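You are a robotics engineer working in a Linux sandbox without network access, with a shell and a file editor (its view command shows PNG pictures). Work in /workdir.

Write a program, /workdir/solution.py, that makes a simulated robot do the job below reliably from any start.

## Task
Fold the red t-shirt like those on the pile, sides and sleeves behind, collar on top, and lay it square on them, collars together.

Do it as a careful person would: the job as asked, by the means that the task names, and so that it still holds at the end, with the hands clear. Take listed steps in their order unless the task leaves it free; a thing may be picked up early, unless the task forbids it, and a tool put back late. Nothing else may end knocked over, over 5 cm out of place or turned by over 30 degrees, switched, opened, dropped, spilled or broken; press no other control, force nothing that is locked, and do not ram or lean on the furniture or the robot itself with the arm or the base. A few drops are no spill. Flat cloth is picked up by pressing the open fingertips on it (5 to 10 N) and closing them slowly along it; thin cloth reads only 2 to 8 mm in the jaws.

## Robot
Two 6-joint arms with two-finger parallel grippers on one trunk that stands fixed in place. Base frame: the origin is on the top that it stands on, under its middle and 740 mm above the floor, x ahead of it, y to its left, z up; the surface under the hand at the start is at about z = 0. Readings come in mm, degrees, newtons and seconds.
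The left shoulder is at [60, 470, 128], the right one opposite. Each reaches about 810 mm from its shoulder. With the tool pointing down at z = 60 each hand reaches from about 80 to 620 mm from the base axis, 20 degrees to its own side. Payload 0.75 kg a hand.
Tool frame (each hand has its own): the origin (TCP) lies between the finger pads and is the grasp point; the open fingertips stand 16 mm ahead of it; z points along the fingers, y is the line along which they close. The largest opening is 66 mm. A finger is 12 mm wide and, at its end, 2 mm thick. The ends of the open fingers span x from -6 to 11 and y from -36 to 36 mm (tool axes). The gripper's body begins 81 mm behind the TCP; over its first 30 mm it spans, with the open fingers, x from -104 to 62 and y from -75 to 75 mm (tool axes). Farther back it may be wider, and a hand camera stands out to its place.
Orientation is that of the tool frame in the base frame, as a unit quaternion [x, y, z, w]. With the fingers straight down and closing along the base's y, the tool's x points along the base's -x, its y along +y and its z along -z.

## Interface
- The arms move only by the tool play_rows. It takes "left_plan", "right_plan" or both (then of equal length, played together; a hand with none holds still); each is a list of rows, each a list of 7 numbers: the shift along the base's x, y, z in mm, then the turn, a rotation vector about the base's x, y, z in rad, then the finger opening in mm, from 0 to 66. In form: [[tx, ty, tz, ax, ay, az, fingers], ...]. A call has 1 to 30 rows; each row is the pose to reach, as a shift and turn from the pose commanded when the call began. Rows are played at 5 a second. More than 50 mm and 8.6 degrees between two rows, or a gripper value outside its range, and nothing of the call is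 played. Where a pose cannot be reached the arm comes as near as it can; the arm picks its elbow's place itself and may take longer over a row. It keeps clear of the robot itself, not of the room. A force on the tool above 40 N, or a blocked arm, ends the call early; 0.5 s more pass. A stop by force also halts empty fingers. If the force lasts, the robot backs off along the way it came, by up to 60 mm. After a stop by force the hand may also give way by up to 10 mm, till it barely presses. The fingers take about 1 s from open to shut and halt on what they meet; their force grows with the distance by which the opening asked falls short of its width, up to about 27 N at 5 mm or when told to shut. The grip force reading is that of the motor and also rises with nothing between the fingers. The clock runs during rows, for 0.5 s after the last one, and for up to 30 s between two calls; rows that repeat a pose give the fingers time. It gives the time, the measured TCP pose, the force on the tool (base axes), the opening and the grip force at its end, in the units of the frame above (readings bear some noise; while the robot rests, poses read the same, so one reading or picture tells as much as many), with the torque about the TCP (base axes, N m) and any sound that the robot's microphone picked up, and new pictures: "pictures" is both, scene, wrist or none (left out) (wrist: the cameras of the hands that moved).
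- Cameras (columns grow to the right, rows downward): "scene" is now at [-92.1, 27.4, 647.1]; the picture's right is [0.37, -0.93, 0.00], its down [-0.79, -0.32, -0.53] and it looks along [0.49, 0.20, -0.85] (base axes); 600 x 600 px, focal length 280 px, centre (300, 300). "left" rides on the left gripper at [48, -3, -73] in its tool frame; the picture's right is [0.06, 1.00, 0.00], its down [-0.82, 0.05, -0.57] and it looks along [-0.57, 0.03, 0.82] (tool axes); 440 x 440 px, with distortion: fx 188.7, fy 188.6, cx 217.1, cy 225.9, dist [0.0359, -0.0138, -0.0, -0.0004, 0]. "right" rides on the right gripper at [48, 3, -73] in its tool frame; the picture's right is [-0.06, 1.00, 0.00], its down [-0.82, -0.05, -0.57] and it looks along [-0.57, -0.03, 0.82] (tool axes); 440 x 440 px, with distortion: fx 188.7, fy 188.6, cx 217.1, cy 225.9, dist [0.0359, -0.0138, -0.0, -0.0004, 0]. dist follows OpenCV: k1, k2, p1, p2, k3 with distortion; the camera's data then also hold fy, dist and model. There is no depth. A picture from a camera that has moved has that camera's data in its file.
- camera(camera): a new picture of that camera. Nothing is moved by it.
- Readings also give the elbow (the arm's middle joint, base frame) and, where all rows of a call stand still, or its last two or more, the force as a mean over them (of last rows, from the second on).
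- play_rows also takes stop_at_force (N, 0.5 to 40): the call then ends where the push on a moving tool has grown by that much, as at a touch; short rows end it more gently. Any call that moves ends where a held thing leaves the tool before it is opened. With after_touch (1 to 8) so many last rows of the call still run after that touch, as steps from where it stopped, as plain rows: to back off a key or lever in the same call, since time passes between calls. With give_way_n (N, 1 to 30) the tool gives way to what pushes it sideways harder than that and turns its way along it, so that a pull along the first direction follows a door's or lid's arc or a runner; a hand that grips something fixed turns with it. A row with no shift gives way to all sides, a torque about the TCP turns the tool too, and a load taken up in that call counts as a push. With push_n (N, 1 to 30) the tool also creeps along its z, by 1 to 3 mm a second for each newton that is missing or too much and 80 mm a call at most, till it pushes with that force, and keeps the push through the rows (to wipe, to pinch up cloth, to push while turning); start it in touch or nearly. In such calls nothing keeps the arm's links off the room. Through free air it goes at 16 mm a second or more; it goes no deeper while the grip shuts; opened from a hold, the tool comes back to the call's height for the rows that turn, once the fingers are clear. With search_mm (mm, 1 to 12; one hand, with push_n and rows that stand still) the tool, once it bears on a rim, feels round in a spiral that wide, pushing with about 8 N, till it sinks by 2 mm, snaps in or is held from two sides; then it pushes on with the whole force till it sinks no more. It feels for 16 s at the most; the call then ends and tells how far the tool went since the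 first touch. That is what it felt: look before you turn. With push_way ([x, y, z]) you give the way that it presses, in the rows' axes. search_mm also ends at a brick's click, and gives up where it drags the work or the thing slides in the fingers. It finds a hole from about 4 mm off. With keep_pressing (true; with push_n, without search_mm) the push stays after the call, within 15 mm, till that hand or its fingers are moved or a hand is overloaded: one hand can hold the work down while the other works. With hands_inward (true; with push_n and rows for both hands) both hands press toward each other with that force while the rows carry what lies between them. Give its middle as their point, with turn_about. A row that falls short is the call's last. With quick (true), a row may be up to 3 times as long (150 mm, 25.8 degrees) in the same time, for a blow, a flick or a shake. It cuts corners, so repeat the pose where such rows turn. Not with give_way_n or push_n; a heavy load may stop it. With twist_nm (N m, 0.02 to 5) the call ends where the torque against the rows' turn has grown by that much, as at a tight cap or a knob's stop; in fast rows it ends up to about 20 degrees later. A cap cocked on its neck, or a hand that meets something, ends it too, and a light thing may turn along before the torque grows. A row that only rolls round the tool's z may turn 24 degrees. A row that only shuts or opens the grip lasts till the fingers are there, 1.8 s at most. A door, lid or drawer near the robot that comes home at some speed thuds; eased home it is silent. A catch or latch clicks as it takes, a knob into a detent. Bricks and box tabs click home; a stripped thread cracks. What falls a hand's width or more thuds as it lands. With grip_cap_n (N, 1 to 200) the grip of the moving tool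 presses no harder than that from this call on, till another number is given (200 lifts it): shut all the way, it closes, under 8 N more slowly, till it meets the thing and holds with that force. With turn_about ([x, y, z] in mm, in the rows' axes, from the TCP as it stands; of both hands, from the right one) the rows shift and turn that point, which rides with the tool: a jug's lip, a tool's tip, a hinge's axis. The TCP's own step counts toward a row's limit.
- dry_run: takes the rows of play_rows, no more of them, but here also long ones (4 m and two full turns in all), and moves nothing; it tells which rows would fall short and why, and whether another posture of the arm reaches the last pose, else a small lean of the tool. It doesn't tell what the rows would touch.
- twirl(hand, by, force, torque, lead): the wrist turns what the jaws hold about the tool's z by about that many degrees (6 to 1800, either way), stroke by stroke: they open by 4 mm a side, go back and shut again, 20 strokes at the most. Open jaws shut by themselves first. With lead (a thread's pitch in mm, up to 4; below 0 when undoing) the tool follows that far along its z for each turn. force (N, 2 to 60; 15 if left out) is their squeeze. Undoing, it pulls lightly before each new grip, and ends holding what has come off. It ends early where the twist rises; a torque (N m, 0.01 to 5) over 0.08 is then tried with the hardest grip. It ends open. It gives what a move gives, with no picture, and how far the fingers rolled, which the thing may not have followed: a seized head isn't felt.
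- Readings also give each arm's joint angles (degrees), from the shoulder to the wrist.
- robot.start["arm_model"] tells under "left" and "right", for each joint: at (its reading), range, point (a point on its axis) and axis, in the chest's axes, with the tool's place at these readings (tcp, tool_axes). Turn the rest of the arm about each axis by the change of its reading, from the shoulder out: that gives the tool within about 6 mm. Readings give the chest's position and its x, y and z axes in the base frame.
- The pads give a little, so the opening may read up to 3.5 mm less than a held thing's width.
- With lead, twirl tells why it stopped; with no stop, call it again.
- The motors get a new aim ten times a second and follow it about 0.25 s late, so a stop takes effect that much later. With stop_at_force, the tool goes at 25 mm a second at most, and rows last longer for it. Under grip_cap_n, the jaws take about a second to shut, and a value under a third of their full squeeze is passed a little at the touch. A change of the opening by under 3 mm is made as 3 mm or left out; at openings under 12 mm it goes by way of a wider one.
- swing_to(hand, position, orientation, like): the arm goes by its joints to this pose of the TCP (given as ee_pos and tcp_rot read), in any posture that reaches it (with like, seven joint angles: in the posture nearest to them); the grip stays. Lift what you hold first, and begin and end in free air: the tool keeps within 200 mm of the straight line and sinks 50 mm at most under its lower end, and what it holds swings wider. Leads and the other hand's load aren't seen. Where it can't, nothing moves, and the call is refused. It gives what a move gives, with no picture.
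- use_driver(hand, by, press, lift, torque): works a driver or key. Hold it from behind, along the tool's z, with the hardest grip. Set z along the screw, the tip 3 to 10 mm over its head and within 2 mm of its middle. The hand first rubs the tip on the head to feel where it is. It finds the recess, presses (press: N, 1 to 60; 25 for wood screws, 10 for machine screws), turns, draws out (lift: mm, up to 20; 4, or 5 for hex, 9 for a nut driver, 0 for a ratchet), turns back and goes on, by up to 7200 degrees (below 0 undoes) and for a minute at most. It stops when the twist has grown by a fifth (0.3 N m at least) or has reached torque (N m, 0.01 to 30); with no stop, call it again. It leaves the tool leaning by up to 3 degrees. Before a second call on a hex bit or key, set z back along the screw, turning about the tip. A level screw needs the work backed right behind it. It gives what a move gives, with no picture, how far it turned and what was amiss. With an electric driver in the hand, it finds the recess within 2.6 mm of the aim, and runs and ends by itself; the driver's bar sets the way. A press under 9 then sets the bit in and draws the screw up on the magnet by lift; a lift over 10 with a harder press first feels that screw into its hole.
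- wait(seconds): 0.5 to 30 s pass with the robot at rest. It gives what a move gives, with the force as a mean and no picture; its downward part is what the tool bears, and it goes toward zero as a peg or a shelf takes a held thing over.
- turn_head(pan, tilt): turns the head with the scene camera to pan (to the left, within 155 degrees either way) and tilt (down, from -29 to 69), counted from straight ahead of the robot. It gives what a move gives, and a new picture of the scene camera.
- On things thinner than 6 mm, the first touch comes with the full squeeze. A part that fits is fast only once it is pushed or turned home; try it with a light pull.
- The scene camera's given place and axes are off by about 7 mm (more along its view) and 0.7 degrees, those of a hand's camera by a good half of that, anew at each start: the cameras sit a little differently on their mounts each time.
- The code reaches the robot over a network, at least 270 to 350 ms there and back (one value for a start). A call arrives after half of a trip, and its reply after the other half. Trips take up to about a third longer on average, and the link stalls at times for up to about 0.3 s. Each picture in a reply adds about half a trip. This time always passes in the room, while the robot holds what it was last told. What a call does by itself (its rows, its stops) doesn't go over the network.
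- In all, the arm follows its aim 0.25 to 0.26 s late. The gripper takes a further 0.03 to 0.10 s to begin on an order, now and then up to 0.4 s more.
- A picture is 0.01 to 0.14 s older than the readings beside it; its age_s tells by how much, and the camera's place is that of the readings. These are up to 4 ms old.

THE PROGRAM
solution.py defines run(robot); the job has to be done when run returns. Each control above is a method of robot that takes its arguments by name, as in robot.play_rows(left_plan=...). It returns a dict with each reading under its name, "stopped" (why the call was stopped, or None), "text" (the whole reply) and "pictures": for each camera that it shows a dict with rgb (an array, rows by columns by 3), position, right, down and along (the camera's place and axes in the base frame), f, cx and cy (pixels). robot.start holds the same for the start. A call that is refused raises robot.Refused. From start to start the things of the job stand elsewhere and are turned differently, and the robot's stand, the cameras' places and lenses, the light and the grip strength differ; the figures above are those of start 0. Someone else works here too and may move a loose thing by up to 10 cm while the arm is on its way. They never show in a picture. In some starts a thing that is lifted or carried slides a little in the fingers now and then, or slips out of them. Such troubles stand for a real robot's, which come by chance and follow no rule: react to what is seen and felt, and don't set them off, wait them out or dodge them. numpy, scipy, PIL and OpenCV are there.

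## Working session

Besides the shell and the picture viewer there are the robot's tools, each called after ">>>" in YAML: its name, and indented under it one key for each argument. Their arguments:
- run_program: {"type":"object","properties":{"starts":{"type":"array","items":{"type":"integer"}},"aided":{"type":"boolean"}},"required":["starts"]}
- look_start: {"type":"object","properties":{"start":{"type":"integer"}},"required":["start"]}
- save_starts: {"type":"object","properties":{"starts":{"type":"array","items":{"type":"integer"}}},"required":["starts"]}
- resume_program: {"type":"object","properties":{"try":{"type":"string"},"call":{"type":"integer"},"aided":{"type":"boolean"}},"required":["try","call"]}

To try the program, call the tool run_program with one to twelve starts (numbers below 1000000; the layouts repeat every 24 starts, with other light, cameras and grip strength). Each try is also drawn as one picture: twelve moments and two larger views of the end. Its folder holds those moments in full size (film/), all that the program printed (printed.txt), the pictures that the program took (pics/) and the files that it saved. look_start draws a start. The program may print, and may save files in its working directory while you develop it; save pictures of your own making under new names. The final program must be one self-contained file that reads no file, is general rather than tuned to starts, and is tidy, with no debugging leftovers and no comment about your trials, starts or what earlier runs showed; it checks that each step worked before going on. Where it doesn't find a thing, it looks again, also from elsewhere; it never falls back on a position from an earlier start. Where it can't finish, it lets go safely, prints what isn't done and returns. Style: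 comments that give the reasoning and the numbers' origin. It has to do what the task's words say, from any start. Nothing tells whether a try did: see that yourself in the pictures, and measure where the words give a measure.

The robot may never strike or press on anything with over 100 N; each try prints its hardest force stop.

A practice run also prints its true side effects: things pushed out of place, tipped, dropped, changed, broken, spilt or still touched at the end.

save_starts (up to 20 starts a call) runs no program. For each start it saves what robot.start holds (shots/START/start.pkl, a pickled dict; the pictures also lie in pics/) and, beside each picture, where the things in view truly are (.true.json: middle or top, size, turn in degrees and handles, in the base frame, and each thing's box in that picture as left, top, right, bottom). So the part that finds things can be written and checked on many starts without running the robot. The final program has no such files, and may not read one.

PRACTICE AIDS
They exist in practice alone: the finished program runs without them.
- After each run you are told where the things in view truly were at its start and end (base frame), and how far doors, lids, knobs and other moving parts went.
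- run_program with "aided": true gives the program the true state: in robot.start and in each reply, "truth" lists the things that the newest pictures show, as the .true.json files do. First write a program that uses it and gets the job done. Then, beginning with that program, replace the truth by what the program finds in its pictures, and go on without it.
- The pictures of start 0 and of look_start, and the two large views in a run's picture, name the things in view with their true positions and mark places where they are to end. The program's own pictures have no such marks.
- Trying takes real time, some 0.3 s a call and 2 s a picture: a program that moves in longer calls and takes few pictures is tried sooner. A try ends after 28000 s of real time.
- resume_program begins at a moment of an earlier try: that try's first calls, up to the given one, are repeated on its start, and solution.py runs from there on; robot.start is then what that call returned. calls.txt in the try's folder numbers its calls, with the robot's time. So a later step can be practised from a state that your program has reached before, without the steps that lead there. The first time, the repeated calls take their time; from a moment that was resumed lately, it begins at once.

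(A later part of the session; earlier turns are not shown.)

```bash
cd /workdir && cat src/c_vision.py src/d_shapes.py
```

```text
# ---------------------------------------------------------------- pictures

# Pictures are laid flat on a grid over the table: ahead is up, left is left.
CELL = 2.0
GRID_X, GRID_Y = np.meshgrid(np.arange(720, -220, -CELL), np.arange(780, -480, -CELL), indexing='ij')
GRID = np.stack([GRID_X, GRID_Y], -1)


def to_cell(p):
    """[x, y] to [column, row]."""
    return (GRID[0, 0] - np.asarray(p, float)[..., :2])[..., ::-1] / CELL


def from_cell(c):
    return GRID[0, 0] - CELL * np.asarray(c, float)[..., ::-1]


def sample(grid, p):
    cell = to_cell(p)
    return ndimage.map_coordinates(grid, [cell[..., 1], cell[..., 0]], order=1, mode='nearest', output=np.float32)


def disc(size):
    return cv2.getStructuringElement(cv2.MORPH_ELLIPSE, (int(size) | 1,) * 2)


def morph(mask, operation, mm):
    return cv2.morphologyEx(mask.astype(np.uint8), operation, disc(mm / CELL)) > 0


def depth_inside(mask):
    """Signed distance to the mask's edge, positive inside."""
    measure = lambda m: cv2.distanceTransform(m.astype(np.uint8), cv2.DIST_L2, 5)
    return CELL * np.where(mask, measure(mask) - 0.5, 0.5 - measure(~mask))


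def paint(polygon):
    mask = np.zeros(GRID_X.shape, np.uint8)
    cv2.fillPoly(mask, [np.round(16 * to_cell(polygon)).astype(np.int32)], 1, shift=4)
    return mask > 0


def blobs(mask, least_area=0):
    """The mask's connected parts, largest first."""
    _, labels, stats, _ = cv2.connectedComponentsWithStats(mask.astype(np.uint8))
    order = 1 + np.argsort(-stats[1:, cv2.CC_STAT_AREA])
    return [labels == k for k in order if stats[k, cv2.CC_STAT_AREA] * CELL ** 2 >= least_area]


def project(camera, points):
    """Pixels of points, and how far before the lens these lie."""
    ray = points - np.asarray(camera['position'], float)
    depth = ray @ np.asarray(camera['along'], float)
    xy = np.stack([ray @ np.asarray(camera[k], float) for k in ('right', 'down')], -1)
    xy /= np.maximum(depth, 1e-3)[..., None]
    if camera.get('dist') is not None:
        r2 = np.minimum((xy ** 2).sum(-1), 2.5)
        xy *= (1 + camera['dist'][0] * r2 + camera['dist'][1] * r2 ** 2)[..., None]
    return camera['f'] * xy + [camera['cx'], camera['cy']], depth


class View:
    """A picture as if all in it lay at one height, sorted by colour."""

    def __init__(self, camera, height=3.0, table=None):
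        self.camera, self.table = camera, table
        pixel, depth = project(camera, np.dstack([GRID, np.full(GRID_X.shape, height)]))
        rows, columns = camera['rgb'].shape[:2]
        self.seen = (depth > 20) & (pixel > 1).all(-1) & (pixel < [columns - 2, rows - 2]).all(-1)
        pixel = np.clip(pixel, -9, 9999).astype(np.float32)
        rgb = cv2.GaussianBlur(camera['rgb'], (0, 0), 0.6)
        rgb = cv2.remap(rgb, pixel[..., 0], pixel[..., 1], cv2.INTER_LINEAR).astype(np.float32) + 3
        on_table = self.seen & (table.mask if table else (np.abs(GRID_X - 220) < 250) & (np.abs(GRID_Y) < 400))
        self.rgb = rgb / self.white(rgb[on_table])
        red, green, blue = np.moveaxis(self.rgb, -1, 0)
        self.bright = self.rgb.max(-1)
        self.vivid = 1 - self.rgb.min(-1) / self.bright
        # The shirt's red is 0.6 short of green and blue; half of that marks its edge.
        warm = self.seen & (blue < 0.69 * red) & (self.bright > 0.12)
        self.red = warm & (green < 0.69 * red)
        self.yellow = warm & ~self.red & (blue < 0.72 * green) & (green < 1.05 * red) & (self.bright > 0.4)
        self.cloth = self.find_cloth(table.mask) if table else None
        # The black arms may hide cloth; the thin shadow round the cloth does not.
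        dark = morph((self.bright < 0.42) & (self.vivid < 0.45) & ~warm, cv2.MORPH_OPEN, 14)
        self.known = self.seen & ~morph(dark, cv2.MORPH_DILATE, 10)

    @staticmethod
    def white(colours):
        """The bare table's colour, which takes out the light's and the camera's cast."""
        pale = colours[colours.min(-1) > 0.62 * colours.max(-1)]
        if len(pale) < 200:
            return np.full(3, 200, np.float32)
        level = pale.mean(-1)
        return np.median(pale[level >= 0.75 * np.percentile(level, 90)], axis=0)

    def find_cloth(self, table):
        both = morph((self.red | self.yellow) & table, cv2.MORPH_CLOSE, 6)
        cloth = np.zeros_like(both)
        for blob in blobs(both, 150):
            if (blob & self.red).sum() > 0.3 * blob.sum():   # the print is yellow, but so is the soap
                cloth |= blob
        for hole in blobs(ndimage.binary_fill_holes(cloth) & ~cloth):
            if hole.sum() * CELL ** 2 < 1500:
                cloth |= hole
        return cloth


class Table:
    """The table's near and far edges, which run along y; the wall stands at the far one."""

    def __init__(self, view):
        columns = (GRID_Y[0] > -200) & (GRID_Y[0] < 420)
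        xs = GRID_X[:, 0]
        pale = np.where(view.seen & (view.vivid < 0.25), view.bright, 0)[:, columns]
        level = np.percentile(pale, 75, axis=1)
        far = np.median(np.where(view.seen, view.rgb[..., 2], 0)[:, columns], axis=1)
        step = np.roll(far, -3) - np.roll(far, 3)
        self.far = float(xs[np.argmax(np.where((xs > 420) & (xs < 708), step, -1))])
        bare = xs[(xs < 0) & (level < 0.45)]
        self.near = float(bare.max() if len(bare) else xs.min())
        self.mask = (GRID_X > self.near + 8) & (GRID_X < self.far + 25)


def outline(mask):
    """The edge of the mask's largest part, as points 2 mm apart, anticlockwise."""
    contours = cv2.findContours(mask.astype(np.uint8), cv2.RETR_EXTERNAL, cv2.CHAIN_APPROX_NONE)[0]
    if not contours:
        return np.zeros((0, 2))
    points = from_cell(max(contours, key=cv2.contourArea)[:, 0])
    points = ndimage.gaussian_filter1d(points, 1.0, axis=0, mode='wrap')
    if cv2.contourArea(points.astype(np.float32), oriented=True) < 0:
        points = points[::-1]
    return resample(np.vstack([points, points[:1]]), 2)


def resample(line, step):
    line = np.asarray(line, float)
    run = np.r_[0, np.cumsum(np.linalg.norm(np.diff(line, axis=0), axis=1))]
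    marks = np.arange(0, run[-1], step)
    return np.stack([np.interp(marks, run, line[:, k]) for k in (0, 1)], -1)


class Corner:
    def __init__(self, point, inward, bend, sides):
        self.point, self.inward, self.bend, self.sides = point, inward, bend, sides


def corners(view, span=20, least_bend=40):
    """Where the cloth's edge bends outward, with the lengths of straight edge to each side."""
    edge = outline(view.cloth)
    k = span // 2
    if len(edge) < 6 * k:
        return []
    back, ahead = edge - np.roll(edge, k, 0), np.roll(edge, -k, 0) - edge
    bend = np.degrees(np.arctan2(back[:, 0] * ahead[:, 1] - back[:, 1] * ahead[:, 0], (back * ahead).sum(1)))
    clear = ndimage.minimum_filter1d(sample(view.known, edge) > 0.5, k + 1, mode='wrap')
    peaks = (bend == ndimage.maximum_filter1d(bend, 2 * k + 1, mode='wrap')) & (bend > least_bend) & clear

    def straight(i, sense):
        side = edge[(i + sense * np.arange(2, 100)) % len(edge)]
        for n in range(6, len(side)):
            along = unit(side[n] - side[0])
            if np.abs((side[:n] - side[0]) @ [-along[1], along[0]]).max() > 4 + 0.06 * n:
                break
        return 2 * n

    return [Corner(edge[i], unit(unit(ahead[i]) - unit(back[i])), bend[i], (straight(i, -1), straight(i, 1)))
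            for i in np.flatnonzero(peaks)]


# ---------------------------------------------------------------- shapes

# The flat shirt, measured in pictures: [down from the neck's corners, across from the middle].
NECK, SHOULDER_SEAM, SLEEVE_TIP, CUFF_END, ARMPIT, HEM_CORNER = (
    np.array(p, float) for p in ([0, 53], [44, 137], [111, 247], [196, 195], [185, 163], [437, 155]))
PRINT = np.array([114., 0])   # the yellow sun on the chest
LENGTH = HEM_CORNER[0]
MIRROR = np.array([1, -1])
COLLAR = [[12, 0], [9, 30], NECK, [11, 64]]


def both_sides(half):
    """A symmetric outline, anticlockwise, from its half that starts at the neck's middle."""
    half = np.array(half, float)
    return np.vstack([half[::-1], half[1:] * MIRROR])


SHIRT = both_sides([*COLLAR, SHOULDER_SEAM, SLEEVE_TIP, CUFF_END, ARMPIT, HEM_CORNER, [LENGTH + 3, 0]])
SHIRT_TOP = both_sides([*COLLAR, SHOULDER_SEAM, SLEEVE_TIP, (SLEEVE_TIP + CUFF_END) / 2])
FOLDED = both_sides([*COLLAR, [18, 84], [28, 89], [205, 86], [214, 74], [217, 0]])


class Frame:
    """Where a shape lies: the middle between the neck's corners, and the way to the hem."""

    def __init__(self, origin, angle):
        self.origin, self.angle = np.array(origin, float), wrap(angle)
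        self.axes = np.array([way(angle), way(angle + 90)])

    def place(self, p):
        return self.origin + np.asarray(p, float) @ self.axes

    def local(self, p):
        return (np.asarray(p, float)[..., :2] - self.origin) @ self.axes.T


class Matcher:
    """Fits an outline to the edge of a mask; hidden stretches count as half right."""
    FAR = 12.0

    def __init__(self, mask, known, shape):
        self.depth, self.known, self.mask = depth_inside(mask), known.astype(np.float32), mask
        self.points = resample(shape, 8)
        along = np.gradient(self.points, axis=0)
        self.inward = along[:, ::-1] * [-1, 1] / np.linalg.norm(along, axis=1)[:, None]

    def errors(self, frame):
        points, inner = frame.place(self.points), frame.place(self.points + 10 * self.inward)
        error = np.maximum(np.abs(sample(self.depth, points)), 6 - sample(self.depth, inner))
        return np.minimum(error, self.FAR), sample(self.known, points) > 0.5

    def cost(self, frame):
        error, seen = self.errors(frame)
        return float(np.where(seen, error, self.FAR / 2).mean())

    def polish(self, frame):
        middle = self.points.mean(0)
        pivot = frame.place(middle)

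        def moved(x):
            turned = Frame(pivot + x[:2], frame.angle + x[2] / 2.5)
            return Frame(turned.place(-middle), turned.angle)
        best = optimize.minimize(lambda x: self.cost(moved(x)), np.zeros(3), method='Nelder-Mead',
                                 options=dict(initial_simplex=np.vstack([np.zeros(3), 9 * np.eye(3)]) - 2,
                                              xatol=0.3, fatol=0.01, maxfev=150))
        return moved(best.x)

    def search(self):
        """Tries the neck at each place of the edge and polishes the likeliest."""
        edge = outline(self.mask)
        if len(edge) < 100:
            return None
        across = np.roll(edge, 30, 0) - np.roll(edge, -30, 0)
        guesses = [Frame(edge[i] - 10 * way(azimuth(across[i]) - 90), azimuth(across[i]) - 90 + turn)
                   for i in range(0, len(edge), 4) for turn in (-9, 0, 9)]
        return min((self.polish(f) for f in sorted(guesses, key=self.cost)[:8]), key=self.cost)


PILE_HEIGHT = 40   # two folded shirts


def find_pile(camera, table):
    """The top shirt of the pile, and the mean error of its fit."""
    view = View(camera, PILE_HEIGHT, table)
    red, green, blue = np.moveaxis(view.rgb, -1, 0)
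    mask = table.mask & view.seen & (blue > 1.5 * red) & (blue > 1.12 * green) & (view.bright > 0.2)
    fits = []
    for blob in blobs(morph(mask, cv2.MORPH_CLOSE, 8), 15000):
        hidden = ~view.known | morph(view.cloth, cv2.MORPH_DILATE, 10)
        matcher = Matcher(blob, ~hidden | morph(blob, cv2.MORPH_ERODE, 10), FOLDED)
        frame = matcher.search()
        if frame:
            fits.append((matcher.cost(frame), frame))
    return min(fits, key=lambda fit: fit[0], default=(Matcher.FAR, None))[::-1]


def register(scene, close, spot, guess, width=45, reach=44):
    """By how much the cloth round spot lies shifted in a hand's view, or None."""
    signed = lambda view: np.where(view.cloth, 1, np.where(view.known, -1, 0)).astype(np.float32)
    half, slack = int(2.2 * width / CELL), int(reach / CELL)
    cut = lambda grid, p, n: cv2.getRectSubPix(grid, (2 * n + 1,) * 2, tuple(float(v) for v in to_cell(p)))
    bell = np.exp(-(np.arange(-half, half + 1) * CELL / width) ** 2 / 2)
    weight = np.outer(bell, bell).astype(np.float32)
    patch, field = cut(signed(scene), spot, half) * weight, cut(signed(close), spot + guess, half + slack)
    overlap = cv2.matchTemplate(np.abs(field), np.abs(patch), cv2.TM_CCORR)
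    agree = cv2.matchTemplate(field, patch, cv2.TM_CCORR) / np.maximum(overlap, 0.15 * weight.sum())
    steps = np.arange(-slack, slack + 1) * CELL
    # Along a straight edge nothing tells; there the guess holds.
    score = agree - 0.05 * (steps[:, None] ** 2 + steps[None] ** 2) / 30 ** 2
    row, column = np.unravel_index(np.argmax(score), score.shape)
    if agree[row, column] < 0.7:
        return None
    return guess - np.array([steps[row], steps[column]])
```

```bash
cd /workdir && cat src/e_skills.py src/f_spread.py src/y_debug.py
```

```text
# ---------------------------------------------------------------- seeing and taking hold

HEAD = dict(pan=15, tilt=55)   # shows the table from the left arm's foot to the pile
PARKED = {LEFT: (250, 590, 210), RIGHT: (230, -430, 210)}   # out of the head camera's way
POLE_RADIUS, FOOT_RADIUS, FOOT_HEIGHT = 30, 65, 180   # the head's pole and an arm's foot
TRAVEL_HEIGHT = 125   # over the heap, the pile and the bowl
HOVER = 40            # near enough to aim, far enough to see round the fingers
PRESS = 6             # N


class Grip:
    """A place to pinch: the jaws close along `closing`, give or take `slack` degrees."""

    def __init__(self, spot, closing, slack=25, gap=48, height=0, yaw=None, width=45, then=None):
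        self.spot, self.closing, self.slack, self.gap = np.array(spot, float), closing, slack, gap
        self.height, self.yaw, self.width, self.then = height, yaw, width, then

    @classmethod
    def on(cls, corner, inset=18, **more):
        return cls(corner.point + inset * corner.inward, azimuth(corner.inward), **more)


class Worker:
    """Looks, pinches and lets go. Places are as the head camera sees them."""

    def __init__(self, robot):
        self.robot, self.arms = robot, Arms(robot)
        self.table = None
        self.sightings = []

    def picture(self, name='scene'):
        pictures = self.arms.reply.get('pictures') or {}
        return pictures.get(name) or self.robot.camera(camera=name)['pictures'][name]

    def look(self, height=3.0):
        return View(self.picture(), height, self.table)

    def survey(self):
        self.arms.reply = self.robot.turn_head(**HEAD)
        self.table = Table(View(self.picture()))
        self.arms.wall = self.table.far

    def shift(self, hand, spot):
        """Arm and head camera disagree by up to 25 mm. This is what the hands' cameras have
        shown of that so far, carried over to spot: a share common to both arms, a share of
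        each arm, and one that changes over the table."""
        def alike(hand_a, a, hand_b, b):
            return 80 + (hand_a == hand_b) * (50 + 70 * math.exp(-(dist(a, b) / 260) ** 2 / 2))
        if not self.sightings:
            return np.zeros(2)
        among = [[alike(*a[:2], *b[:2]) for b in self.sightings] for a in self.sightings]
        weights = np.linalg.solve(among + 12 * np.eye(len(among)), [alike(hand, spot, *s[:2]) for s in self.sightings])
        return weights @ [s[2] for s in self.sightings]

    def aim(self, hand, spot, z):
        return at(np.asarray(spot)[:2] + self.shift(hand, spot), z)

    def place_of(self, hand):
        tip = self.arms.pose(hand).tip
        return at(tip[:2] - self.shift(hand, tip), tip[2])

    def room(self, pose, other=None):
        """The least gap between the hand and the wall, table, pole, own foot or other hand."""
        middles, radii = pose.balls()
        from_foot = np.linalg.norm(middles[:, :2] - SHOULDER[pose.hand][:2], axis=1) - FOOT_RADIUS
        gaps = [self.table.far - middles[:, 0], middles[:, 2] - min(pose.tip[2], PILE_HEIGHT),
                np.linalg.norm(middles[:, :2], axis=1) - POLE_RADIUS,
                np.maximum(from_foot, middles[:, 2] - FOOT_HEIGHT)]
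        if other:
            gaps += [np.linalg.norm(middles - m, axis=1) - r for m, r in zip(*other.balls())]
        return float((np.array(gaps) - radii).min())

    def pinch_pose(self, hand, grip, other=None):
        """Both fingertips must meet the cloth together, so the hand leans only about the
        line of closing. Returns the pose and its drawback, or None if there is none."""
        tip = self.aim(hand, grip.spot, grip.height)
        heading = bearing(hand, tip)
        best = None
        for turn in np.linspace(-grip.slack, grip.slack, 7):
            for side in (90, -90):
                roll = wrap(grip.closing + turn + side - heading)
                for swing in (0, 8, 16, 24, 32, 40, 48, 56, -10, -20, -30):
                    pose = Pose(hand, tip, heading + roll, swing * way(roll), grip.gap)
                    if abs(roll) > MAX_ROLL or not pose.reachable():
                        continue
                    wish = abs(roll) if grip.yaw is None else 3 * abs(pose.yaw - grip.yaw)
                    drawback = 0.6 * abs(turn) + abs(swing) + 0.08 * wish
                    if best and drawback > best[1]:
                        continue
                    room = self.room(pose, other)
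                    if grip.then is not None:
                        later = Pose(hand, self.aim(hand, grip.then, grip.height), pose.yaw).leaned_clear(self.arms.wall)
                        room = min(room, self.room(later), MAX_ROLL + 20 - abs(later.yaw - later.bearing))
                    drawback += 2 * max(0, 30 - room)
                    if room > 12 and (pose.tip[0] < self.table.far - 150 or self.table.far - (pose.balls()[0][:, 0] + HAND_BALLS[:, 3]).max() > 24) and (not best or drawback < best[1]):
                        best = pose, drawback
        return best

    def travel(self, poses, pictures=None):
        """Up, round the arms' feet and down to the poses."""
        high = max([TRAVEL_HEIGHT] + [p.tip[2] for p in poses.values()])
        up = {h: to(by=[0, 0, max(0, TRAVEL_HEIGHT - self.arms.pose(h).tip[2])]) for h in poses}
        goal = lambda p, z: to(at(p.tip, z), p.yaw, p.lean, p.gap)
        return self.arms.move(Leg(up), Leg({h: goal(p, high) for h, p in poses.items()}, 600, swing=True),
                              Leg({h: goal(p, p.tip[2]) for h, p in poses.items()}, 400), pictures=pictures)

    def park(self, *hands):
        self.travel({h: Pose(h, PARKED[h], bearing(h, PARKED[h]), gap=48) for h in hands}, 'scene')

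    def pinch(self, view, grips):
        """Pinches the cloth of the view with each hand that has a grip."""
        poses = {}
        for hand, grip in grips.items():
            other = next(h for h in HANDS if h != hand)
            found = self.pinch_pose(hand, grip, poses.get(other) if other in grips else self.arms.pose(other))
            if not found:
                raise Setback(f'the {hand} hand cannot reach the cloth')
            poses[hand] = found[0]
        raised = lambda p, z: Pose(p.hand, p.tip + [0, 0, z], p.yaw, p.lean, p.gap)
        if not self.travel({h: raised(p, HOVER) for h, p in poses.items()}, 'both'):
            raise Setback('the way to the cloth was not free')
        for hand, grip in grips.items():
            close = View(self.picture(hand), grip.height + 3, self.table)
            shift = register(view, close, grip.spot, self.shift(hand, grip.spot), grip.width)
            log('pinch', hand, grip.spot.round(), 'yaw', round(poses[hand].yaw), poses[hand].lean.round(), 'guess', self.shift(hand, grip.spot).round(), 'shift', shift)
            if shift is None:
                raise Setback('the cloth is not where it was seen')
            self.sightings.append((hand, grip.spot, shift))
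            poses[hand].tip[:2] = grip.spot + shift
        each = lambda goal: {h: goal(p) for h, p in poses.items()}
        self.arms.move(Leg(each(lambda p: to(p.tip + [0, 0, 20], p.yaw, p.lean))),
                       Leg(each(lambda p: to(p.tip + [0, 0, 5], p.yaw, p.lean))), Leg(rows=4),
                       Leg(each(lambda p: to(gap=0))), Leg(), push_n=PRESS, push_way=[0, 0, -1])
        state(self, 'pinched', *grips)
        if not all(self.arms.holds(h) for h in grips):
            raise Setback('the fingers shut on nothing')

    def let_go(self, *hands, pictures=None):
        self.arms.move(Leg({h: to(gap=48) for h in hands}), Leg({h: to(by=[0, 0, 60]) for h in hands}, 200), pictures=pictures)

    def check_hold(self, *hands):
        if not all(self.arms.holds(h) for h in hands):
            raise Setback('the cloth slipped out')


# ---------------------------------------------------------------- spreading the shirt

SHOULDER_HOLD = np.array([58., 122])   # 20 mm inside the shoulder's edge


def best_corner(view):
    """The likeliest true corner of the shirt. A cuff shows as a straight 100 mm between two
    corners; its upper one is the sharper and has the longer edge beside it."""
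    found = corners(view)
    ranked = []
    for before, corner, after in zip(found[-1:] + found[:-1], found, found[1:] + found[:1]):
        score = min(corner.bend, 90) + 0.3 * min(*corner.sides, 60)
        for mate, side in ((before, 0), (after, 1)):
            span = dist(corner.point, mate.point)
            if 84 < span < 112 and corner.sides[side] > 0.85 * span and min(corner.bend, mate.bend) > 50:
                score += 60 + 0.2 * min(corner.sides[1 - side], 50)
        ranked.append((score, corner))
    return [corner for _, corner in sorted(ranked, key=lambda pair: -pair[0])]


def find_top(view):
    """The shirt's frame if collar, both shoulders and a sleeve lie open, else None."""
    matcher = Matcher(view.cloth, view.known, SHIRT_TOP)
    frame = matcher.search()
    if frame is None:
        return None
    error, seen = matcher.errors(frame)
    across = matcher.points[:, 1]
    middle = np.abs(across) < 140
    sleeve = min(error[side * across >= 140].mean() for side in (1, -1))
    log('top', frame.origin.round(), round(frame.angle), round(float(error[middle & seen].mean()), 1), round(float(seen[middle].mean()), 2), round(float(sleeve), 1))
    return frame if seen[middle].mean() > 0.8 and error[middle & seen].mean() < 3 and sleeve < 5.5 else None


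class Spreader(Worker):
    def trail(self):
        """Hangs the shirt from the left hand, so that it untangles, and trails it out over
        the table: the corner farthest from the hand then lies at the tip."""
        self.arms.move(Leg({LEFT: to(by=[0, 0, 130])}, 300),
                       Leg({LEFT: to([260, 220, 440], 0)}, 400, swing=True),
                       Leg({LEFT: to([310, -20, 560], -30)}, 300), Leg(rows=2),
                       Leg({LEFT: to([310, 0, 450])}, 200),
                       Leg({LEFT: to([305, 160, 420], 0)}, 300),
                       Leg({LEFT: to([290, 380, 250])}, 300),
                       Leg({LEFT: to([270, 530, 110])}, 250), pictures='scene')
        self.check_hold(LEFT)

    def far_corner(self, view, avoid=None):
        held = self.place_of(LEFT)
        found = [c for c in corners(view) if avoid is None or dist(c.point, avoid) > 80]
        for corner in sorted(found, key=lambda c: -dist(c.point, held)):
            if dist(corner.point, held) > 330 and self.pinch_pose(RIGHT, Grip.on(corner, slack=40)):
                return corner
        return None

    def lay_across(self):
        """Stretches the shirt between the hands and draws it down toward the robot."""
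        width = 0.96 * np.linalg.norm(self.place_of(LEFT) - self.place_of(RIGHT))
        far = min(self.table.far - 55, 510)
        near = max(far - 360, 135)
        left = 320

        def both(x, z, y=left, narrower=0, z_right=None):
            return {LEFT: to(self.aim(LEFT, [x, y], z), 0),
                    RIGHT: to(self.aim(RIGHT, [x, y - width + narrower], z_right or z), 10)}
        self.arms.move(Leg(both(300, 170, 480, 20), 300), Leg(both(far - 40, 420), 280, ease=True), Leg(both(far, 350), 150),
                       Leg(both((far + near) / 2, 190), 280), Leg(both(near, 45, z_right=70), 250), pictures='scene')
        log('width', round(width))
        self.check_hold(LEFT, RIGHT)

    def open_top(self):
        """From any heap to a lie in which both shoulders can be pinched."""
        view = self.look()
        corner = next(c for c in best_corner(view) if self.pinch_pose(LEFT, Grip.on(c)))
        self.pinch(view, {LEFT: Grip.on(corner, width=35, yaw=azimuth(corner.inward) + 90)})
        self.trail()
        state(self, 'trailed', LEFT)
        last = None
        for _ in range(3):
            view = self.look()
            corner = self.far_corner(view, last)
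            if corner is None:
                self.trail()
                last = None
                continue
            self.pinch(view, {RIGHT: Grip.on(corner, 12, slack=40, gap=44, width=35, yaw=azimuth(corner.inward) - 90)})
            self.lay_across()
            state(self, 'across', LEFT, RIGHT)
            last = self.place_of(RIGHT)
            self.let_go(RIGHT)
            self.park(RIGHT)
            view = self.look()
            frame = find_top(view)
            if frame:
                return view, frame
        raise Setback('the shirt did not open')

    def flat_frame(self):
        """Where the shirt is to lie: collar near, hem short of the wall, between the left
        arm's foot and the pile, and slanted so that the right hand reaches the far end."""
        spare = np.clip((self.table.far - 520) / 80, 0, 1)
        return Frame([68 + 42 * spare, 195 + 20 * spare], -3 - 7 * spare)

    def lay_flat(self, view, frame):
        hold = V('hold', SHOULDER_HOLD)
        spots = sorted([frame.place(hold), frame.place(hold * MIRROR)], key=lambda p: -p[1])
        down = frame.angle
        self.let_go(LEFT)
        self.pinch(view, {RIGHT: Grip(spots[1], down - 10, 35), LEFT: Grip(spots[0], down, 20, yaw=-50)})
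        goal = self.flat_frame()
        half = 0.49 * dist(*spots)

        def both(ahead, z):
            return {LEFT: to(self.aim(LEFT, goal.place([ahead, half]), z), goal.angle - 95),
                    RIGHT: to(self.aim(RIGHT, goal.place([ahead, -half]), z), goal.angle + 80)}
        far = min(LENGTH + 10, (self.table.far - 30 - goal.place([0, half])[0]))
        self.arms.move(Leg({h: to(by=[0, 0, 90]) for h in HANDS}, 250), Leg(both(far - 110, 440), 250), Leg(both(far, 420), 110, ease=True),
                       Leg(rows=3), pictures='scene')
        self.check_hold(LEFT, RIGHT)
        state(self, 'hung', LEFT, RIGHT)
        self.arms.move(Leg(both(far - 5, 360), 200), Leg(both(hold[0] + 50, 50), 250), Leg(both(hold[0], 14), 150), pictures='scene')
        state(self, 'laid', LEFT, RIGHT)
        self.check_hold(LEFT, RIGHT)
        self.let_go(LEFT, RIGHT)
        self.park(LEFT, RIGHT)
        view = self.look()
        matcher = Matcher(view.cloth, view.known, SHIRT)
        frame = matcher.polish(matcher.polish(goal))
        log('flat', frame.origin.round(), round(frame.angle), round(matcher.cost(frame), 1))
        return view, frame


import time
LOG, T0, JOB, KEY, VARIANT = [], time.time(), None, 0, {}
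def log(*a):
    line = ' '.join(str(x) for x in a)
    if JOB: line = '%5.1f #%d ' % (JOB.arms.reply['time_s'], JOB.calls) + line
    LOG.append(line)
    if JOB:
        with open('log.txt', 'a') as f: f.write(line + '\n')
def V(name, default):
    return VARIANT.get(name, default)
def state(job, tag, *hands):
    r = job.arms.reply
    t = [t for t in r.get('truth') or [] if t['name'].startswith('red')]
    log(tag, 'real %.0f' % (time.time() - T0), *['%s %s F%s w%s/%s' % (h[0], job.arms.pose(h).tip.round(), np.round(r[h + '_force']), r[h + '_grip_width'], r[h + '_finger_force']) for h in hands],
        *([np.array(t[0]['own_corners']).astype(int).tolist(), t[0]['neck'], t[0]['lies_open']] if t else []))
class Counted:
    def __init__(s, robot, job): s.robot, s.job, s.start, s.Refused = robot, job, robot.start, robot.Refused
    def __getattr__(s, name):
        def call(**kw):
            r = getattr(s.robot, name)(**kw); s.job.calls += 1
            return r
        return call
def setup(job):
    global JOB, KEY
    JOB = job; job.calls = 0
    job.robot = job.arms.robot = Counted(job.robot, job)
    t = [t for t in job.robot.start.get('truth') or [] if t['name'].startswith('red')]
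    if t:
        n = min(range(24), key=lambda n: dist(HEAPS[n], t[0]['centre']))
        KEY = ORDER.index(n) if n in ORDER else n
        log('layout', n, 'key', KEY)
ORDER = [0, 1, 3, 4, 6, 7, 8, 9, 10, 13, 16, 17]
HEAPS = [[222, 184], [90, 149], [51, 211], [169, 197], [93, 211], [141, 243], [129, 221], [105, 160], [74, 167], [22, 209], [144, 50], [174, 90], [120, 107], [56, 166], [110, 143], [112, 170], [15, 179], [243, 183], [92, 149], [81, 205], [12, 156], [101, 155], [152, 136], [85, 159]]
```

```bash
cd /workdir && cat src/z_exp.py tools/lib2.py tools/mock.py tools/tops.py tools/build.sh; ls runs runs/008 | head -40; cat shots/0/pics/*scene.true.json
```

```text
class Folder(Spreader):
    def carry_over(self, hand, target, apex, z=14, lean=0):
        start = self.arms.pose(hand)
        end = self.aim(hand, target, z)
        d = unit((end - start.tip)[:2])
        legs = []
        for f, h in ((0.12, 0.5), (0.5, 1), (0.85, 0.6), (1, 0)):
            tip = start.tip + f * (end - start.tip) + [0, 0, apex * h]
            legs.append(Leg({hand: to(tip, lean=lean * f * way(azimuth(-d) - bearing(hand, tip)))}, 180))
        self.arms.move(*legs, pictures='scene')
        state(self, 'carried', hand)
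        self.let_go(hand)
        self.park(hand)

    def fold_point(self, frame, p, side, closing, F=86, follow=False, lean=0, gap=44):
        view = self.look()
        p = np.array(p, float) * [1, side]
        spot = frame.place(p)
        if follow:
            cs = [c for c in corners(view) if side * frame.local(c.point)[1] > F + 15]
            c = min(cs, key=lambda c: dist(c.point, spot), default=None)
            if c is None or dist(c.point, spot) > 90:
                log('no corner'); return
            grip = Grip.on(c, 16, gap=gap, slack=50)
        else:
            grip = Grip(spot, frame.angle + side * closing, 30, gap=gap)
        target = grip.then = frame.place([p[0], side * 2 * F - p[1]])
        self.pinch(view, {LEFT: grip})
        self.carry_over(LEFT, target, 0.65 * (abs(p[1]) - F) + 8, lean=lean)


def run(robot):
    job = Folder(robot)
    setup(job)
    try:
        job.survey()
        log('table', job.table.near, job.table.far)
        job.park(LEFT, RIGHT)
        view, frame = job.open_top()
        view, frame = job.lay_flat(view, frame)
        mode = KEY % 4
        lean = [0, 35, 0][KEY % 3]
        log('mode', mode, 'lean', lean)
        cuff, hem = [146, 208], [425, 143]
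        for side in (-1, 1):
            if mode == 0:
                job.fold_point(frame, cuff, side, 60, lean=lean)
                job.fold_point(frame, hem, side, 45, follow=True, lean=lean)
            elif mode == 1:
                job.fold_point(frame, hem, side, 45, follow=True, lean=lean)
                job.fold_point(frame, [115, 231], side, 75, follow=True, lean=lean)
            elif mode == 2:
                job.fold_point(frame, [184, 185], side, 30, lean=lean)
                job.fold_point(frame, hem, side, 45, follow=True, lean=lean)
            else:
                job.fold_point(frame, [270, 148], side, 90, lean=lean)
                job.fold_point(frame, [115, 231], side, 75, follow=True, lean=lean)
    except Setback as why:
        log('SETBACK', why)
    print('end', job.arms.reply['time_s'], LOG[-1][:100])
import json,glob,sys,os,pickle
def log(*a): print(*a)
for _f in sorted(glob.glob('/workdir/src/[a-y]_*.py')): exec(compile(open(_f).read(),_f,'exec'))
def load(f):
    f=f[:-4] if f.endswith('.png') else f
    c=json.load(open(f+'.json')); c['rgb']=cv2.imread(f+'.png')[:,:,::-1].copy()
    return c
def show(v,crop=(700,-200,620,-380),edge=True):
    im=np.clip(v.rgb*200,0,255).astype(np.uint8); im[~v.seen]=0
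    im[~v.known]=(im[~v.known]*0.6+np.array([0,50,0])).astype(np.uint8)
    if edge and v.cloth is not None:
        cs=cv2.findContours(v.cloth.astype(np.uint8),cv2.RETR_LIST,cv2.CHAIN_APPROX_NONE)[0]; cv2.drawContours(im,cs,-1,(0,255,255),1)
    return im
def crop(im,x1=700,x0=-200,y1=620,y0=-380):
    a=to_cell([x1,y1]).astype(int); b=to_cell([x0,y0]).astype(int); return im[max(a[1],0):b[1],max(a[0],0):b[0]].copy()
def dot(im,p,col=(255,255,0),r=3): cv2.circle(im,tuple(to_cell(p).round().astype(int)),r,col,-1)
def line(im,P,col=(0,255,0),closed=False): cv2.polylines(im,[np.round(16*to_cell(np.array(P,float))).astype(np.int32)],closed,col,1,cv2.LINE_AA,4)
def tile(ims,cols,out,scale=1):
    ims=list(ims)
    H=max(i.shape[0] for i in ims);W=max(i.shape[1] for i in ims)
    ims=[cv2.copyMakeBorder(i,0,H-i.shape[0]+2,0,W-i.shape[1]+2,cv2.BORDER_CONSTANT) for i in ims]
    while len(ims)%cols: ims.append(np.zeros_like(ims[0]))
    m=np.vstack([np.hstack(ims[i:i+cols]) for i in range(0,len(ims),cols)])
    if scale!=1: m=cv2.resize(m,None,fx=scale,fy=scale,interpolation=cv2.INTER_AREA if scale<1 else cv2.INTER_CUBIC)
    cv2.imwrite(out,m[:,:,::-1])
def label(im,t,s=0.55):
    im=np.ascontiguousarray(im); cv2.putText(im,str(t),(4,16),0,s,(0,0,0),3); cv2.putText(im,str(t),(4,16),0,s,(255,255,0),1); return im
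def truth_of(n):
    T={}
    for m in [k for k in map(int,os.listdir('/workdir/shots')) if k%24==n%24]:
        for g in glob.glob(f'/workdir/shots/{m}/pics/*.true.json'):
            for t in json.load(open(g))['things']: T[t['name']]=t
    return T
def runs(k): return sorted(glob.glob(f'/workdir/runs/{k:03d}_*'),key=lambda d:int(d.split('start')[1]))
def num(d): return int(d.split('start')[1])
import sys,os,json,pickle,numpy as np,cv2,math,time
from scipy.spatial.transform import Rotation as Rot
os.makedirs('/tmp/mock',exist_ok=True); os.chdir('/tmp/mock')
if os.path.exists('log.txt'): os.remove('log.txt')
S={}; exec(compile(open('/workdir/solution.py').read(),'/workdir/solution.py','exec'),S)
B={}; exec(open('/workdir/dev/base1.py').read(),B)
FAR=float(sys.argv[1]) if len(sys.argv)>1 else 620
PILE=[float(x) for x in sys.argv[2:5]] or [150,-180,10]
G=S['GRID']; paint=S['paint']; Frame=S['Frame']
scene=json.load(open('/workdir/runs/007_start9/pics/001_scene.json'))
def load(f):
    c=json.load(open(f+'.json')); c['rgb']=cv2.imread(f+'.png')[:,:,::-1].copy(); return c
T9=S['Table'](S['View'](load('/workdir/runs/007_start9/pics/001_scene')))
def mask(n,dx=0,dy=0):
    m=S['View'](load(f'/workdir/runs/007_start9/pics/{n}_scene'),3,T9).cloth
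    return np.roll(m,(-dx//2,-dy//2),(0,1))
class Mock:
    class Refused(Exception): pass
    def __init__(s):
        st=pickle.load(open('/workdir/shots/9/start.pkl','rb')); s.wcam={h:st['pictures'][h] for h in('left','right')}
        s.p={h:np.array(st[h+'_ee_pos']) for h in s.wcam}; s.R={h:Rot.from_quat(st[h+'_tcp_rot']) for h in s.wcam}
        s.rel={h:{k:s.R[h].inv().apply(np.array(s.wcam[h][k])-(s.p[h] if k=='position' else 0)) for k in('position','right','down','along')} for h in s.wcam}
        s.g={h:66 for h in s.wcam}; s.t=0; s.cloth=mask('001'); s.sun=None; s.start=s.reply(['scene'])
    def render(s,cam):
        tex=np.full(G.shape[:2]+(3,),200,np.uint8); tex[G[...,0]>FAR]=(150,140,120); tex[G[...,0]<FAR-750]=(160,100,100)
        tex[s.cloth]=(150,55,55)
        if s.sun is not None: tex[np.linalg.norm(G-s.sun,axis=-1)<35]=(210,180,80)
        n=600 if 'dist' not in cam or cam['dist'] is None else 440
        u,v=np.meshgrid(np.arange(n),np.arange(n)); x=(u-cam['cx'])/cam['f']; y=(v-cam['cy'])/cam['f']
        d=np.array(cam['along'])+x[...,None]*np.array(cam['right'])+y[...,None]*np.array(cam['down']); p=np.array(cam['position'])
        def lay(tex,z,border):
            P=p+d*((z-p[2])/np.minimum(d[...,2],-1e-3))[...,None]; c=np.clip(S['to_cell'](P),-99,9999).astype(np.float32)
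            return cv2.remap(tex,c[...,0],c[...,1],cv2.INTER_LINEAR,borderValue=border)
        im=lay(tex,3,(150,140,120))
        f=Frame(np.array(PILE[:2])+108*S['way'](PILE[2]),PILE[2]+180)
        if p[2]>45: im[lay(paint(f.place(S['FOLDED'])).astype(np.uint8),40,0)>0]=(60,100,180)
        if p[2]>65 and getattr(s,'top',None) is not None: im[lay(s.top.astype(np.uint8),58,0)>0]=(150,55,55)
        return dict(cam,rgb=im)
    def reply(s,pics=()):
        r=dict(time_s=s.t,stopped=None,text='',pictures={})
        for h in s.p:
            r.update({h+'_ee_pos':s.p[h].tolist(),h+'_tcp_rot':s.R[h].as_quat().tolist(),h+'_grip_width':s.g[h] or 2.0,h+'_force':[0,0,0],h+'_finger_force':0})
        for n in pics:
            cam=scene if n=='scene' else dict(s.wcam[n],**{k:s.R[n].apply(v)+(s.p[n] if k=='position' else 0) for k,v in s.rel[n].items()})
            r['pictures'][n]=s.render(cam)
        return r
    def turn_head(s,pan,tilt): s.t+=1.5; return s.reply(['scene'])
    def camera(s,camera): return s.reply([camera])
    def wait(s,seconds): s.t+=seconds; return s.reply()
    def play_rows(s,left_plan=None,right_plan=None,pictures=None,quick=False,**kw):
        plans={h:p for h,p in(('left',left_plan),('right',right_plan)) if p}
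        p0=dict(s.p);R0=dict(s.R); n=len(next(iter(plans.values()))); assert 1<=n<=30
        k=3 if quick else 1; worst={}
        def note(key,val):
            if key not in worst or val<worst[key][0]: worst[key]=(val,i,{h:s.p[h].round().tolist() for h in plans})
        for i in range(n):
            for h,pl in plans.items():
                p=p0[h]+pl[i][:3]; R=Rot.from_rotvec(pl[i][3:6])*R0[h]
                assert np.linalg.norm(p-s.p[h])<=50*k and np.degrees((R*s.R[h].inv()).magnitude())<=8.6*k,(h,i,p,s.p[h])
                s.p[h],s.R[h],s.g[h]=p,R,pl[i][6]; assert 0<=pl[i][6]<=66
                q=B['ik'](h,p,R)
                if q is None: note(h+' UNREACHABLE',-1)
                else:
                    if q[4]<12: note(h+' wrist near straight',q[4])
                    if q[4]>122 or abs(q[5])>172 or abs(q[3])>80 or not -100<q[1]<68 or q[2]>172: note(h+' joints %s'%q.round(),-1)
            r=s.reply(); P={h:S['Pose'].read(h,r,0) for h in s.p}
            for h in plans:
                room=S['JOB'].room(P[h],P['left' if h=='right' else 'right']) if S.get('JOB') and S['JOB'].table else 99
                if room<12: note(h+' room',round(room))
        for key,v in list(worst.items())[:4]: S['log']('   !!',key,v)
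        s.t+=n/5+0.9
        return s.reply({None:[],'scene':['scene'],'wrist':list(plans),'both':['scene',*plans]}[pictures])
m=Mock(); st=S['state']
def state(job,tag,*hands):
    st(job,tag,*hands); tip=job.arms.pose('left').tip
    if tag=='trailed': m.cloth=mask('006',-40,80)
    if tag=='across': m.cloth=mask('012',int(tip[0]-209),int(tip[1]-408)); m.sun=np.array([326+tip[0]-209,245+tip[1]-408])
    if tag=='laid': m.cloth=paint(job.flat_frame().place(S['SHIRT'])); m.sun=None
    if 'mock_state' in S: S['mock_state'](m,job,tag)
    if 'scene' in job.arms.reply['pictures']: job.arms.reply=m.reply(['scene'])
S['state']=state
t0=time.time(); S['run'](m); print(open('log.txt').read()); print('cpu',time.time()-t0)
# usage: tops.py run tag[,nth][+offset] ... : top views of the scene picture at (or after) each logged tag, one row per start
exec(open('/workdir/tools/lib2.py').read())
import re,argparse
ap=argparse.ArgumentParser(); ap.add_argument('run',type=int); ap.add_argument('tags',nargs='+'); ap.add_argument('-s',default=''); ap.add_argument('-c',type=int,default=0)
ap.add_argument('-b',default='640,0,560,-160'); ap.add_argument('-z',type=float,default=3); ap.add_argument('-k',type=float,default=1); ap.add_argument('-o',default='out/a.png'); ap.add_argument('-e',action='store_true')
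a=ap.parse_args(); ims=[]; box=[int(x) for x in a.b.split(',')]
for d in runs(a.run):
    if a.s and str(num(d)) not in a.s.split(','): continue
    L=open(d+'/log.txt').read().split('\n'); pics={int(os.path.basename(f)[:3]):f for f in glob.glob(d+'/pics/*_scene.png')}
    first=sorted(pics)[1] if len(pics)>1 else 0
    ref=d+'/pics/001_scene.png' if os.path.exists(d+'/pics/001_scene.png') else pics[min(pics)]
    T=Table(View(load(ref)))
    for tag in a.tags:
        m=re.match(r'([a-zA-Z_]+)(?:,(-?\d+))?([+-]\d+)?$',tag); off=int(m[3] or 0)
        hits=[int(re.search(r'#(\d+)',l)[1]) for l in L if re.search(r'#\d+ '+m[1]+r'\b',l)] if m[1]!='end' else [max(pics)]
        if m[2]: hits=hits[int(m[2]):][:1]
        for h in hits:
            ks=sorted(pics); later=[i for i,k in enumerate(ks) if k>=h]
            if not later or not 0<=later[0]+off<len(ks): continue
            k=ks[later[0]+off]; v=View(load(pics[k]),a.z,T); im=show(v,edge=a.e) if a.e else np.clip(v.rgb**0.8*200,0,255).astype(np.uint8)
            ims.append(label(crop(im,*box),f'{num(d)} {m[1]} #{k}',0.45))
tile(ims,a.c or min(4,len(ims)),a.o,a.k)
#!/bin/bash
cd /workdir; cat src/[a-y]_*.py src/${1:-z_exp.py} > solution.py; python3 -m py_compile solution.py && echo built
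runs:
002_start1
005_start0
006_start0
006_start11
006_start17
006_start22
006_start3
006_start6
007_start1
007_start10
007_start11
007_start16
007_start18
007_start19
007_start2
007_start23
007_start4
007_start7
007_start8
007_start9
008_start0
008_start1
008_start10
008_start13
008_start16
008_start17
008_start3
008_start4
008_start6
008_start7
008_start8
008_start9
{"time_s": 0.0, "things": [{"name": "red t-shirt", "centre": [222.0, 184.0, 32.0], "corners": [[332.0, 203.0, 7.0], [217.0, 302.0, 15.0], [131.0, 198.0, 31.0], [249.0, 78.0, 4.0]], "top_z": 103.0, "own_corners": [[177.0, 192.0, 2.0], [220.0, 171.0, 1.0], [262.0, 101.0, 1.0], [225.0, 293.0, 4.0]], "lies_open": 0.21, "neck": [276.0, 205.0, 2.0], "box": [249, 280, 335, 347]}, {"name": "softener bottle", "centre": [600.0, -510.0, 125.0], "size": [80.0, 76.0, 250.0], "yaw": -98.0, "tilt": 0, "foot_top_z": [0.0, 250.0], "box": [561, 248, 600, 297]}, {"name": "laundry soap", "centre": [610.0, -400.0, 18.0], "size": [84.0, 56.0, 36.0], "yaw": -78.0, "tilt": 0, "foot_top_z": [0.0, 36.0], "box": [516, 256, 559, 281]}, {"name": "folded blue t-shirt", "centre": [255.0, -141.0, 31.0], "size": [189.0, 229.0, 21.0], "yaw": -99.0, "tilt": 0, "foot_top_z": [21.0, 42.0], "box": [376, 301, 473, 403]}, {"name": "folded green t-shirt", "centre": [252.0, -154.0, 10.0], "size": [189.0, 229.0, 21.0], "yaw": -101.0, "tilt": 0, "foot_top_z": [-2.0, 22.0], "box": [374, 341, 472, 409]}]}ls: cannot access 'runs/008': No such file or directory
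```

View /workdir/start0/pics/000_scene.png

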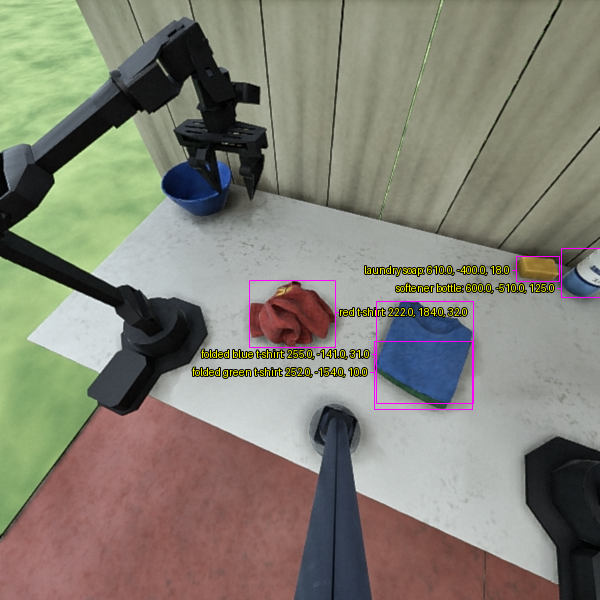

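```bash
cd /workdir && ls runs/008_start16 runs/008_start16/pics | head -80; cat runs/008_start16/log.txt | cut -c1-220; head -30 runs/008_start16/calls.txt; for d in runs/008_*; do echo $d $(ls $d/pics/*scene.png | wc -l); done
```

```text
runs/008_start16:
calls.txt
film
film.png
log.txt
pics
printed.txt
solution.py

runs/008_start16/pics:
000_left.json
000_left.png
000_right.json
000_right.png
000_scene.json
000_scene.png
001_scene.json
001_scene.png
002_scene.json
002_scene.png
003_left.json
003_left.png
003_scene.json
003_scene.png
008_scene.json
008_scene.png
009_right.json
009_right.png
009_scene.json
009_scene.png
012_scene.json
012_scene.png
014_scene.json
014_scene.png
016_left.json
016_left.png
016_right.json
016_right.png
016_scene.json
016_scene.png
019_scene.json
019_scene.png
020_scene.json
020_scene.png
022_scene.json
022_scene.png
023_left.json
023_left.png
023_scene.json
023_scene.png
025_scene.json
025_scene.png
027_scene.json
027_scene.png
028_left.json
028_left.png
028_scene.json
028_scene.png
030_scene.json
030_scene.png
032_scene.json
032_scene.png
033_left.json
033_left.png
033_scene.json
033_scene.png
035_scene.json
035_scene.png
037_scene.json
037_scene.png
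038_left.json
038_left.png
038_scene.json
038_scene.png
041_scene.json
041_scene.png
043_scene.json
043_scene.png
  0.0 #0 layout 16 key 10
  1.6 #1 table -182.0 564.0
  6.5 #3 pinch left [-29. 283.] yaw -6 [-0.  0.] guess [0. 0.] shift [18. -2.]
 14.2 #4 pinched real 88 l [-11. 278.   1.] F[ 2.  2. 12.] w2.9/6.1 [[-32, 172, 2], [17, 165, 1], [79, 113, 1], [-24, 270, 10]] [57.0, 216.0, 2.0] 0.21
 22.3 #6 trailed real 168 l [268. 531. 106.] F[1. 0. 4.] w2.7/5.7 [[241, 223, 15], [252, 86, 2], [423, 156, 1], [268, 533, 113]] [260.0, 338.0, 2.0] 0.41
 25.3 #7 pinch right [258. 112.] yaw 4 [ 13. -29.] guess [ 7. -1.] shift [ -9.20754717 -10.75471698]
 32.9 #8 pinched real 244 r [252. 107.   3.] F[ 1.  7. 10.] w3.6/8.9 [[234, 218, 15], [256, 105, 16], [423, 156, 1], [267, 533, 111]] [258.0, 336.0, 2.0] 0.42
 38.4 #9 width 411
 38.4 #9 across real 279 l [170. 321.  49.] F[ 4. -6.  0.] w2.7/5.2 r [ 139. -104.   56.] F[ 4. 14. -3.] w3.4/7.9 [[217, 8, 2], [148, -106, 66], [409, -66, 7], [165, 313, 57]] [367.0, 193.0, 2.0] 0.64
 42.8 #11 top [379. 206.] -150 2.9 1.0 1.8
 48.1 #13 pinch right [391.  71.] yaw 99 [12. 10.] guess [ -7. -10.] shift [  0.67428619 -15.57857113]
 48.1 #13 pinch left [267. 281.] yaw -60 [ 0. -0.] guess [13. -3.] shift [ 3.0404526  -6.81396029]
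 56.0 #14 pinched real 367 r [389.  63.   2.] F[-2. -1. 12.] w2.9/33.2 l [270. 272.   2.] F[-3.  0. 10.] w3.9/10.8 [[229, 16, 2], [171, -106, 24], [421, -55, 7], [172, 343, 10]] [359.0, 200.0, 2.0] 0.61
 60.7 #15 hung real 402 l [533. 264. 413.] F[-3.  0. -1.] w3.6/10.0 r [509.  21. 404.] F[ -9. -10.  -7.] w2.9/32.4 [[469, 284, 55], [494, 13, 37], [502, -52, 309], [571, 326, 334]] [546.0, 150.0, 426.0] 0.16
 64.7 #16 laid real 429 l [172. 318.  20.] F[ 5. -7.  1.] w3.6/10.3 r [128.  66.  22.] F[0. 3. 4.] w2.9/32.9 [[485, 279, 5], [466, -6, 2], [200, 3, 28], [232, 382, 1]] [176.0, 196.0, 21.0] 0.8
 69.5 #18 flat [ 59. 214.] -9 5.7
 69.5 #18 mode 2 lean 35
 72.9 #19 pinch left [210.   1.] yaw -129 [ 0. -0.] guess [ 6. -5.] shift [ 4.29819669 -3.22514886]
 77.1 #20 pinched real 473 l [214.  -4.   2.] F[ 2. -6. 10.] w2.9/33.5 [[485, 279, 5], [466, -6, 2], [138, -64, 10], [225, 385, 1]] [92.0, 192.0, 2.0] 0.92
 80.1 #21 carried real 494 l [247. 191.  10.] F[ 2. -1.  4.] w2.8/33.0 [[485, 279, 4], [422, -2, 11], [266, 125, 21], [225, 385, 1]] [90.0, 199.0, 2.0] 0.68
 88.6 #24 pinch left [417.  29.] yaw -149 [-0. -0.] guess [ 2. -5.] shift [ -5.96655793 -18.76965744]
 92.5 #25 pinched real 530 l [412.   6.   2.] F[-4.  6. 11.] w2.5/33.0 [[479, 282, 4], [411, -1, 1], [255, 106, 20], [224, 387, 1]] [83.0, 208.0, 2.0] 0.71
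 94.5 #26 carried real 542 l [461.  93.   9.] F[ 8. -5.  6.] w2.4/33.1 [[478, 290, 3], [465, 91, 9], [260, 106, 22], [224, 387, 1]] [84.0, 207.0, 2.0] 0.68
102.7 #29 pinch left [271. 366.] yaw -69 [ 0. -0.] guess [ 4. -7.] shift [ 2.34591653 -6.76864265]
106.8 #30 pinched real 577 l [273. 358.   2.] F[-4.  1. 11.] w2.7/33.2 [[478, 290, 3], [477, 99, 22], [260, 106, 21], [238, 395, 1]] [90.0, 213.0, 2.0] 0.65
109.7 #31 carried real 593 l [240. 170.  13.] F[-4. 10.  4.] w2.5/32.9 [[482, 268, 19], [477, 99, 22], [258, 101, 22], [266, 210, 21]] [89.0, 209.0, 2.0] 0.48
116.7 #34 pinch left [462. 279.] yaw -18 [16.  3.] guess [ -3. -13.] shift [  1.02802261 -10.79362589]
124.3 #35 pinched real 648 l [465. 262.   3.] F[ 0. -3. 10.] w4.5/7.4 [[474, 258, 22], [468, 87, 25], [249, 98, 21], [261, 223, 21]] [77.0, 201.0, 2.0] 0.5
126.4 #36 carried real 659 l [478. 168.   8.] F[-8. 10.  6.] w4.2/6.4 [[484, 156, 21], [467, 77, 22], [250, 95, 21], [269, 220, 22]] [82.0, 206.0, 2.0] 0.46
1 1.6 s turn_head
2 3.7 s play_rows
3 6.5 s play_rows
4 14.2 s play_rows
5 21.1 s play_rows
6 22.3 s play_rows
7 25.3 s play_rows
8 32.9 s play_rows
9 38.4 s play_rows
10 40.7 s play_rows
11 42.8 s play_rows
12 45.6 s play_rows
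13 48.1 s play_rows
14 56.0 s play_rows
15 60.7 s play_rows
16 64.7 s play_rows
17 66.8 s play_rows
18 69.5 s play_rows
19 72.9 s play_rows
20 77.1 s play_rows
21 80.1 s play_rows
22 82.3 s play_rows
23 85.1 s play_rows
24 88.6 s play_rows
25 92.5 s play_rows
26 94.5 s play_rows
27 96.8 s play_rows
28 100.0 s play_rows
29 102.7 s play_rows
30 106.8 s play_rows
runs/008_start0 19
runs/008_start1 6
runs/008_start10 6
runs/008_start13 12
runs/008_start16 24
runs/008_start17 16
runs/008_start3 13
runs/008_start4 22
runs/008_start6 5
runs/008_start7 18
runs/008_start8 6
runs/008_start9 5
```

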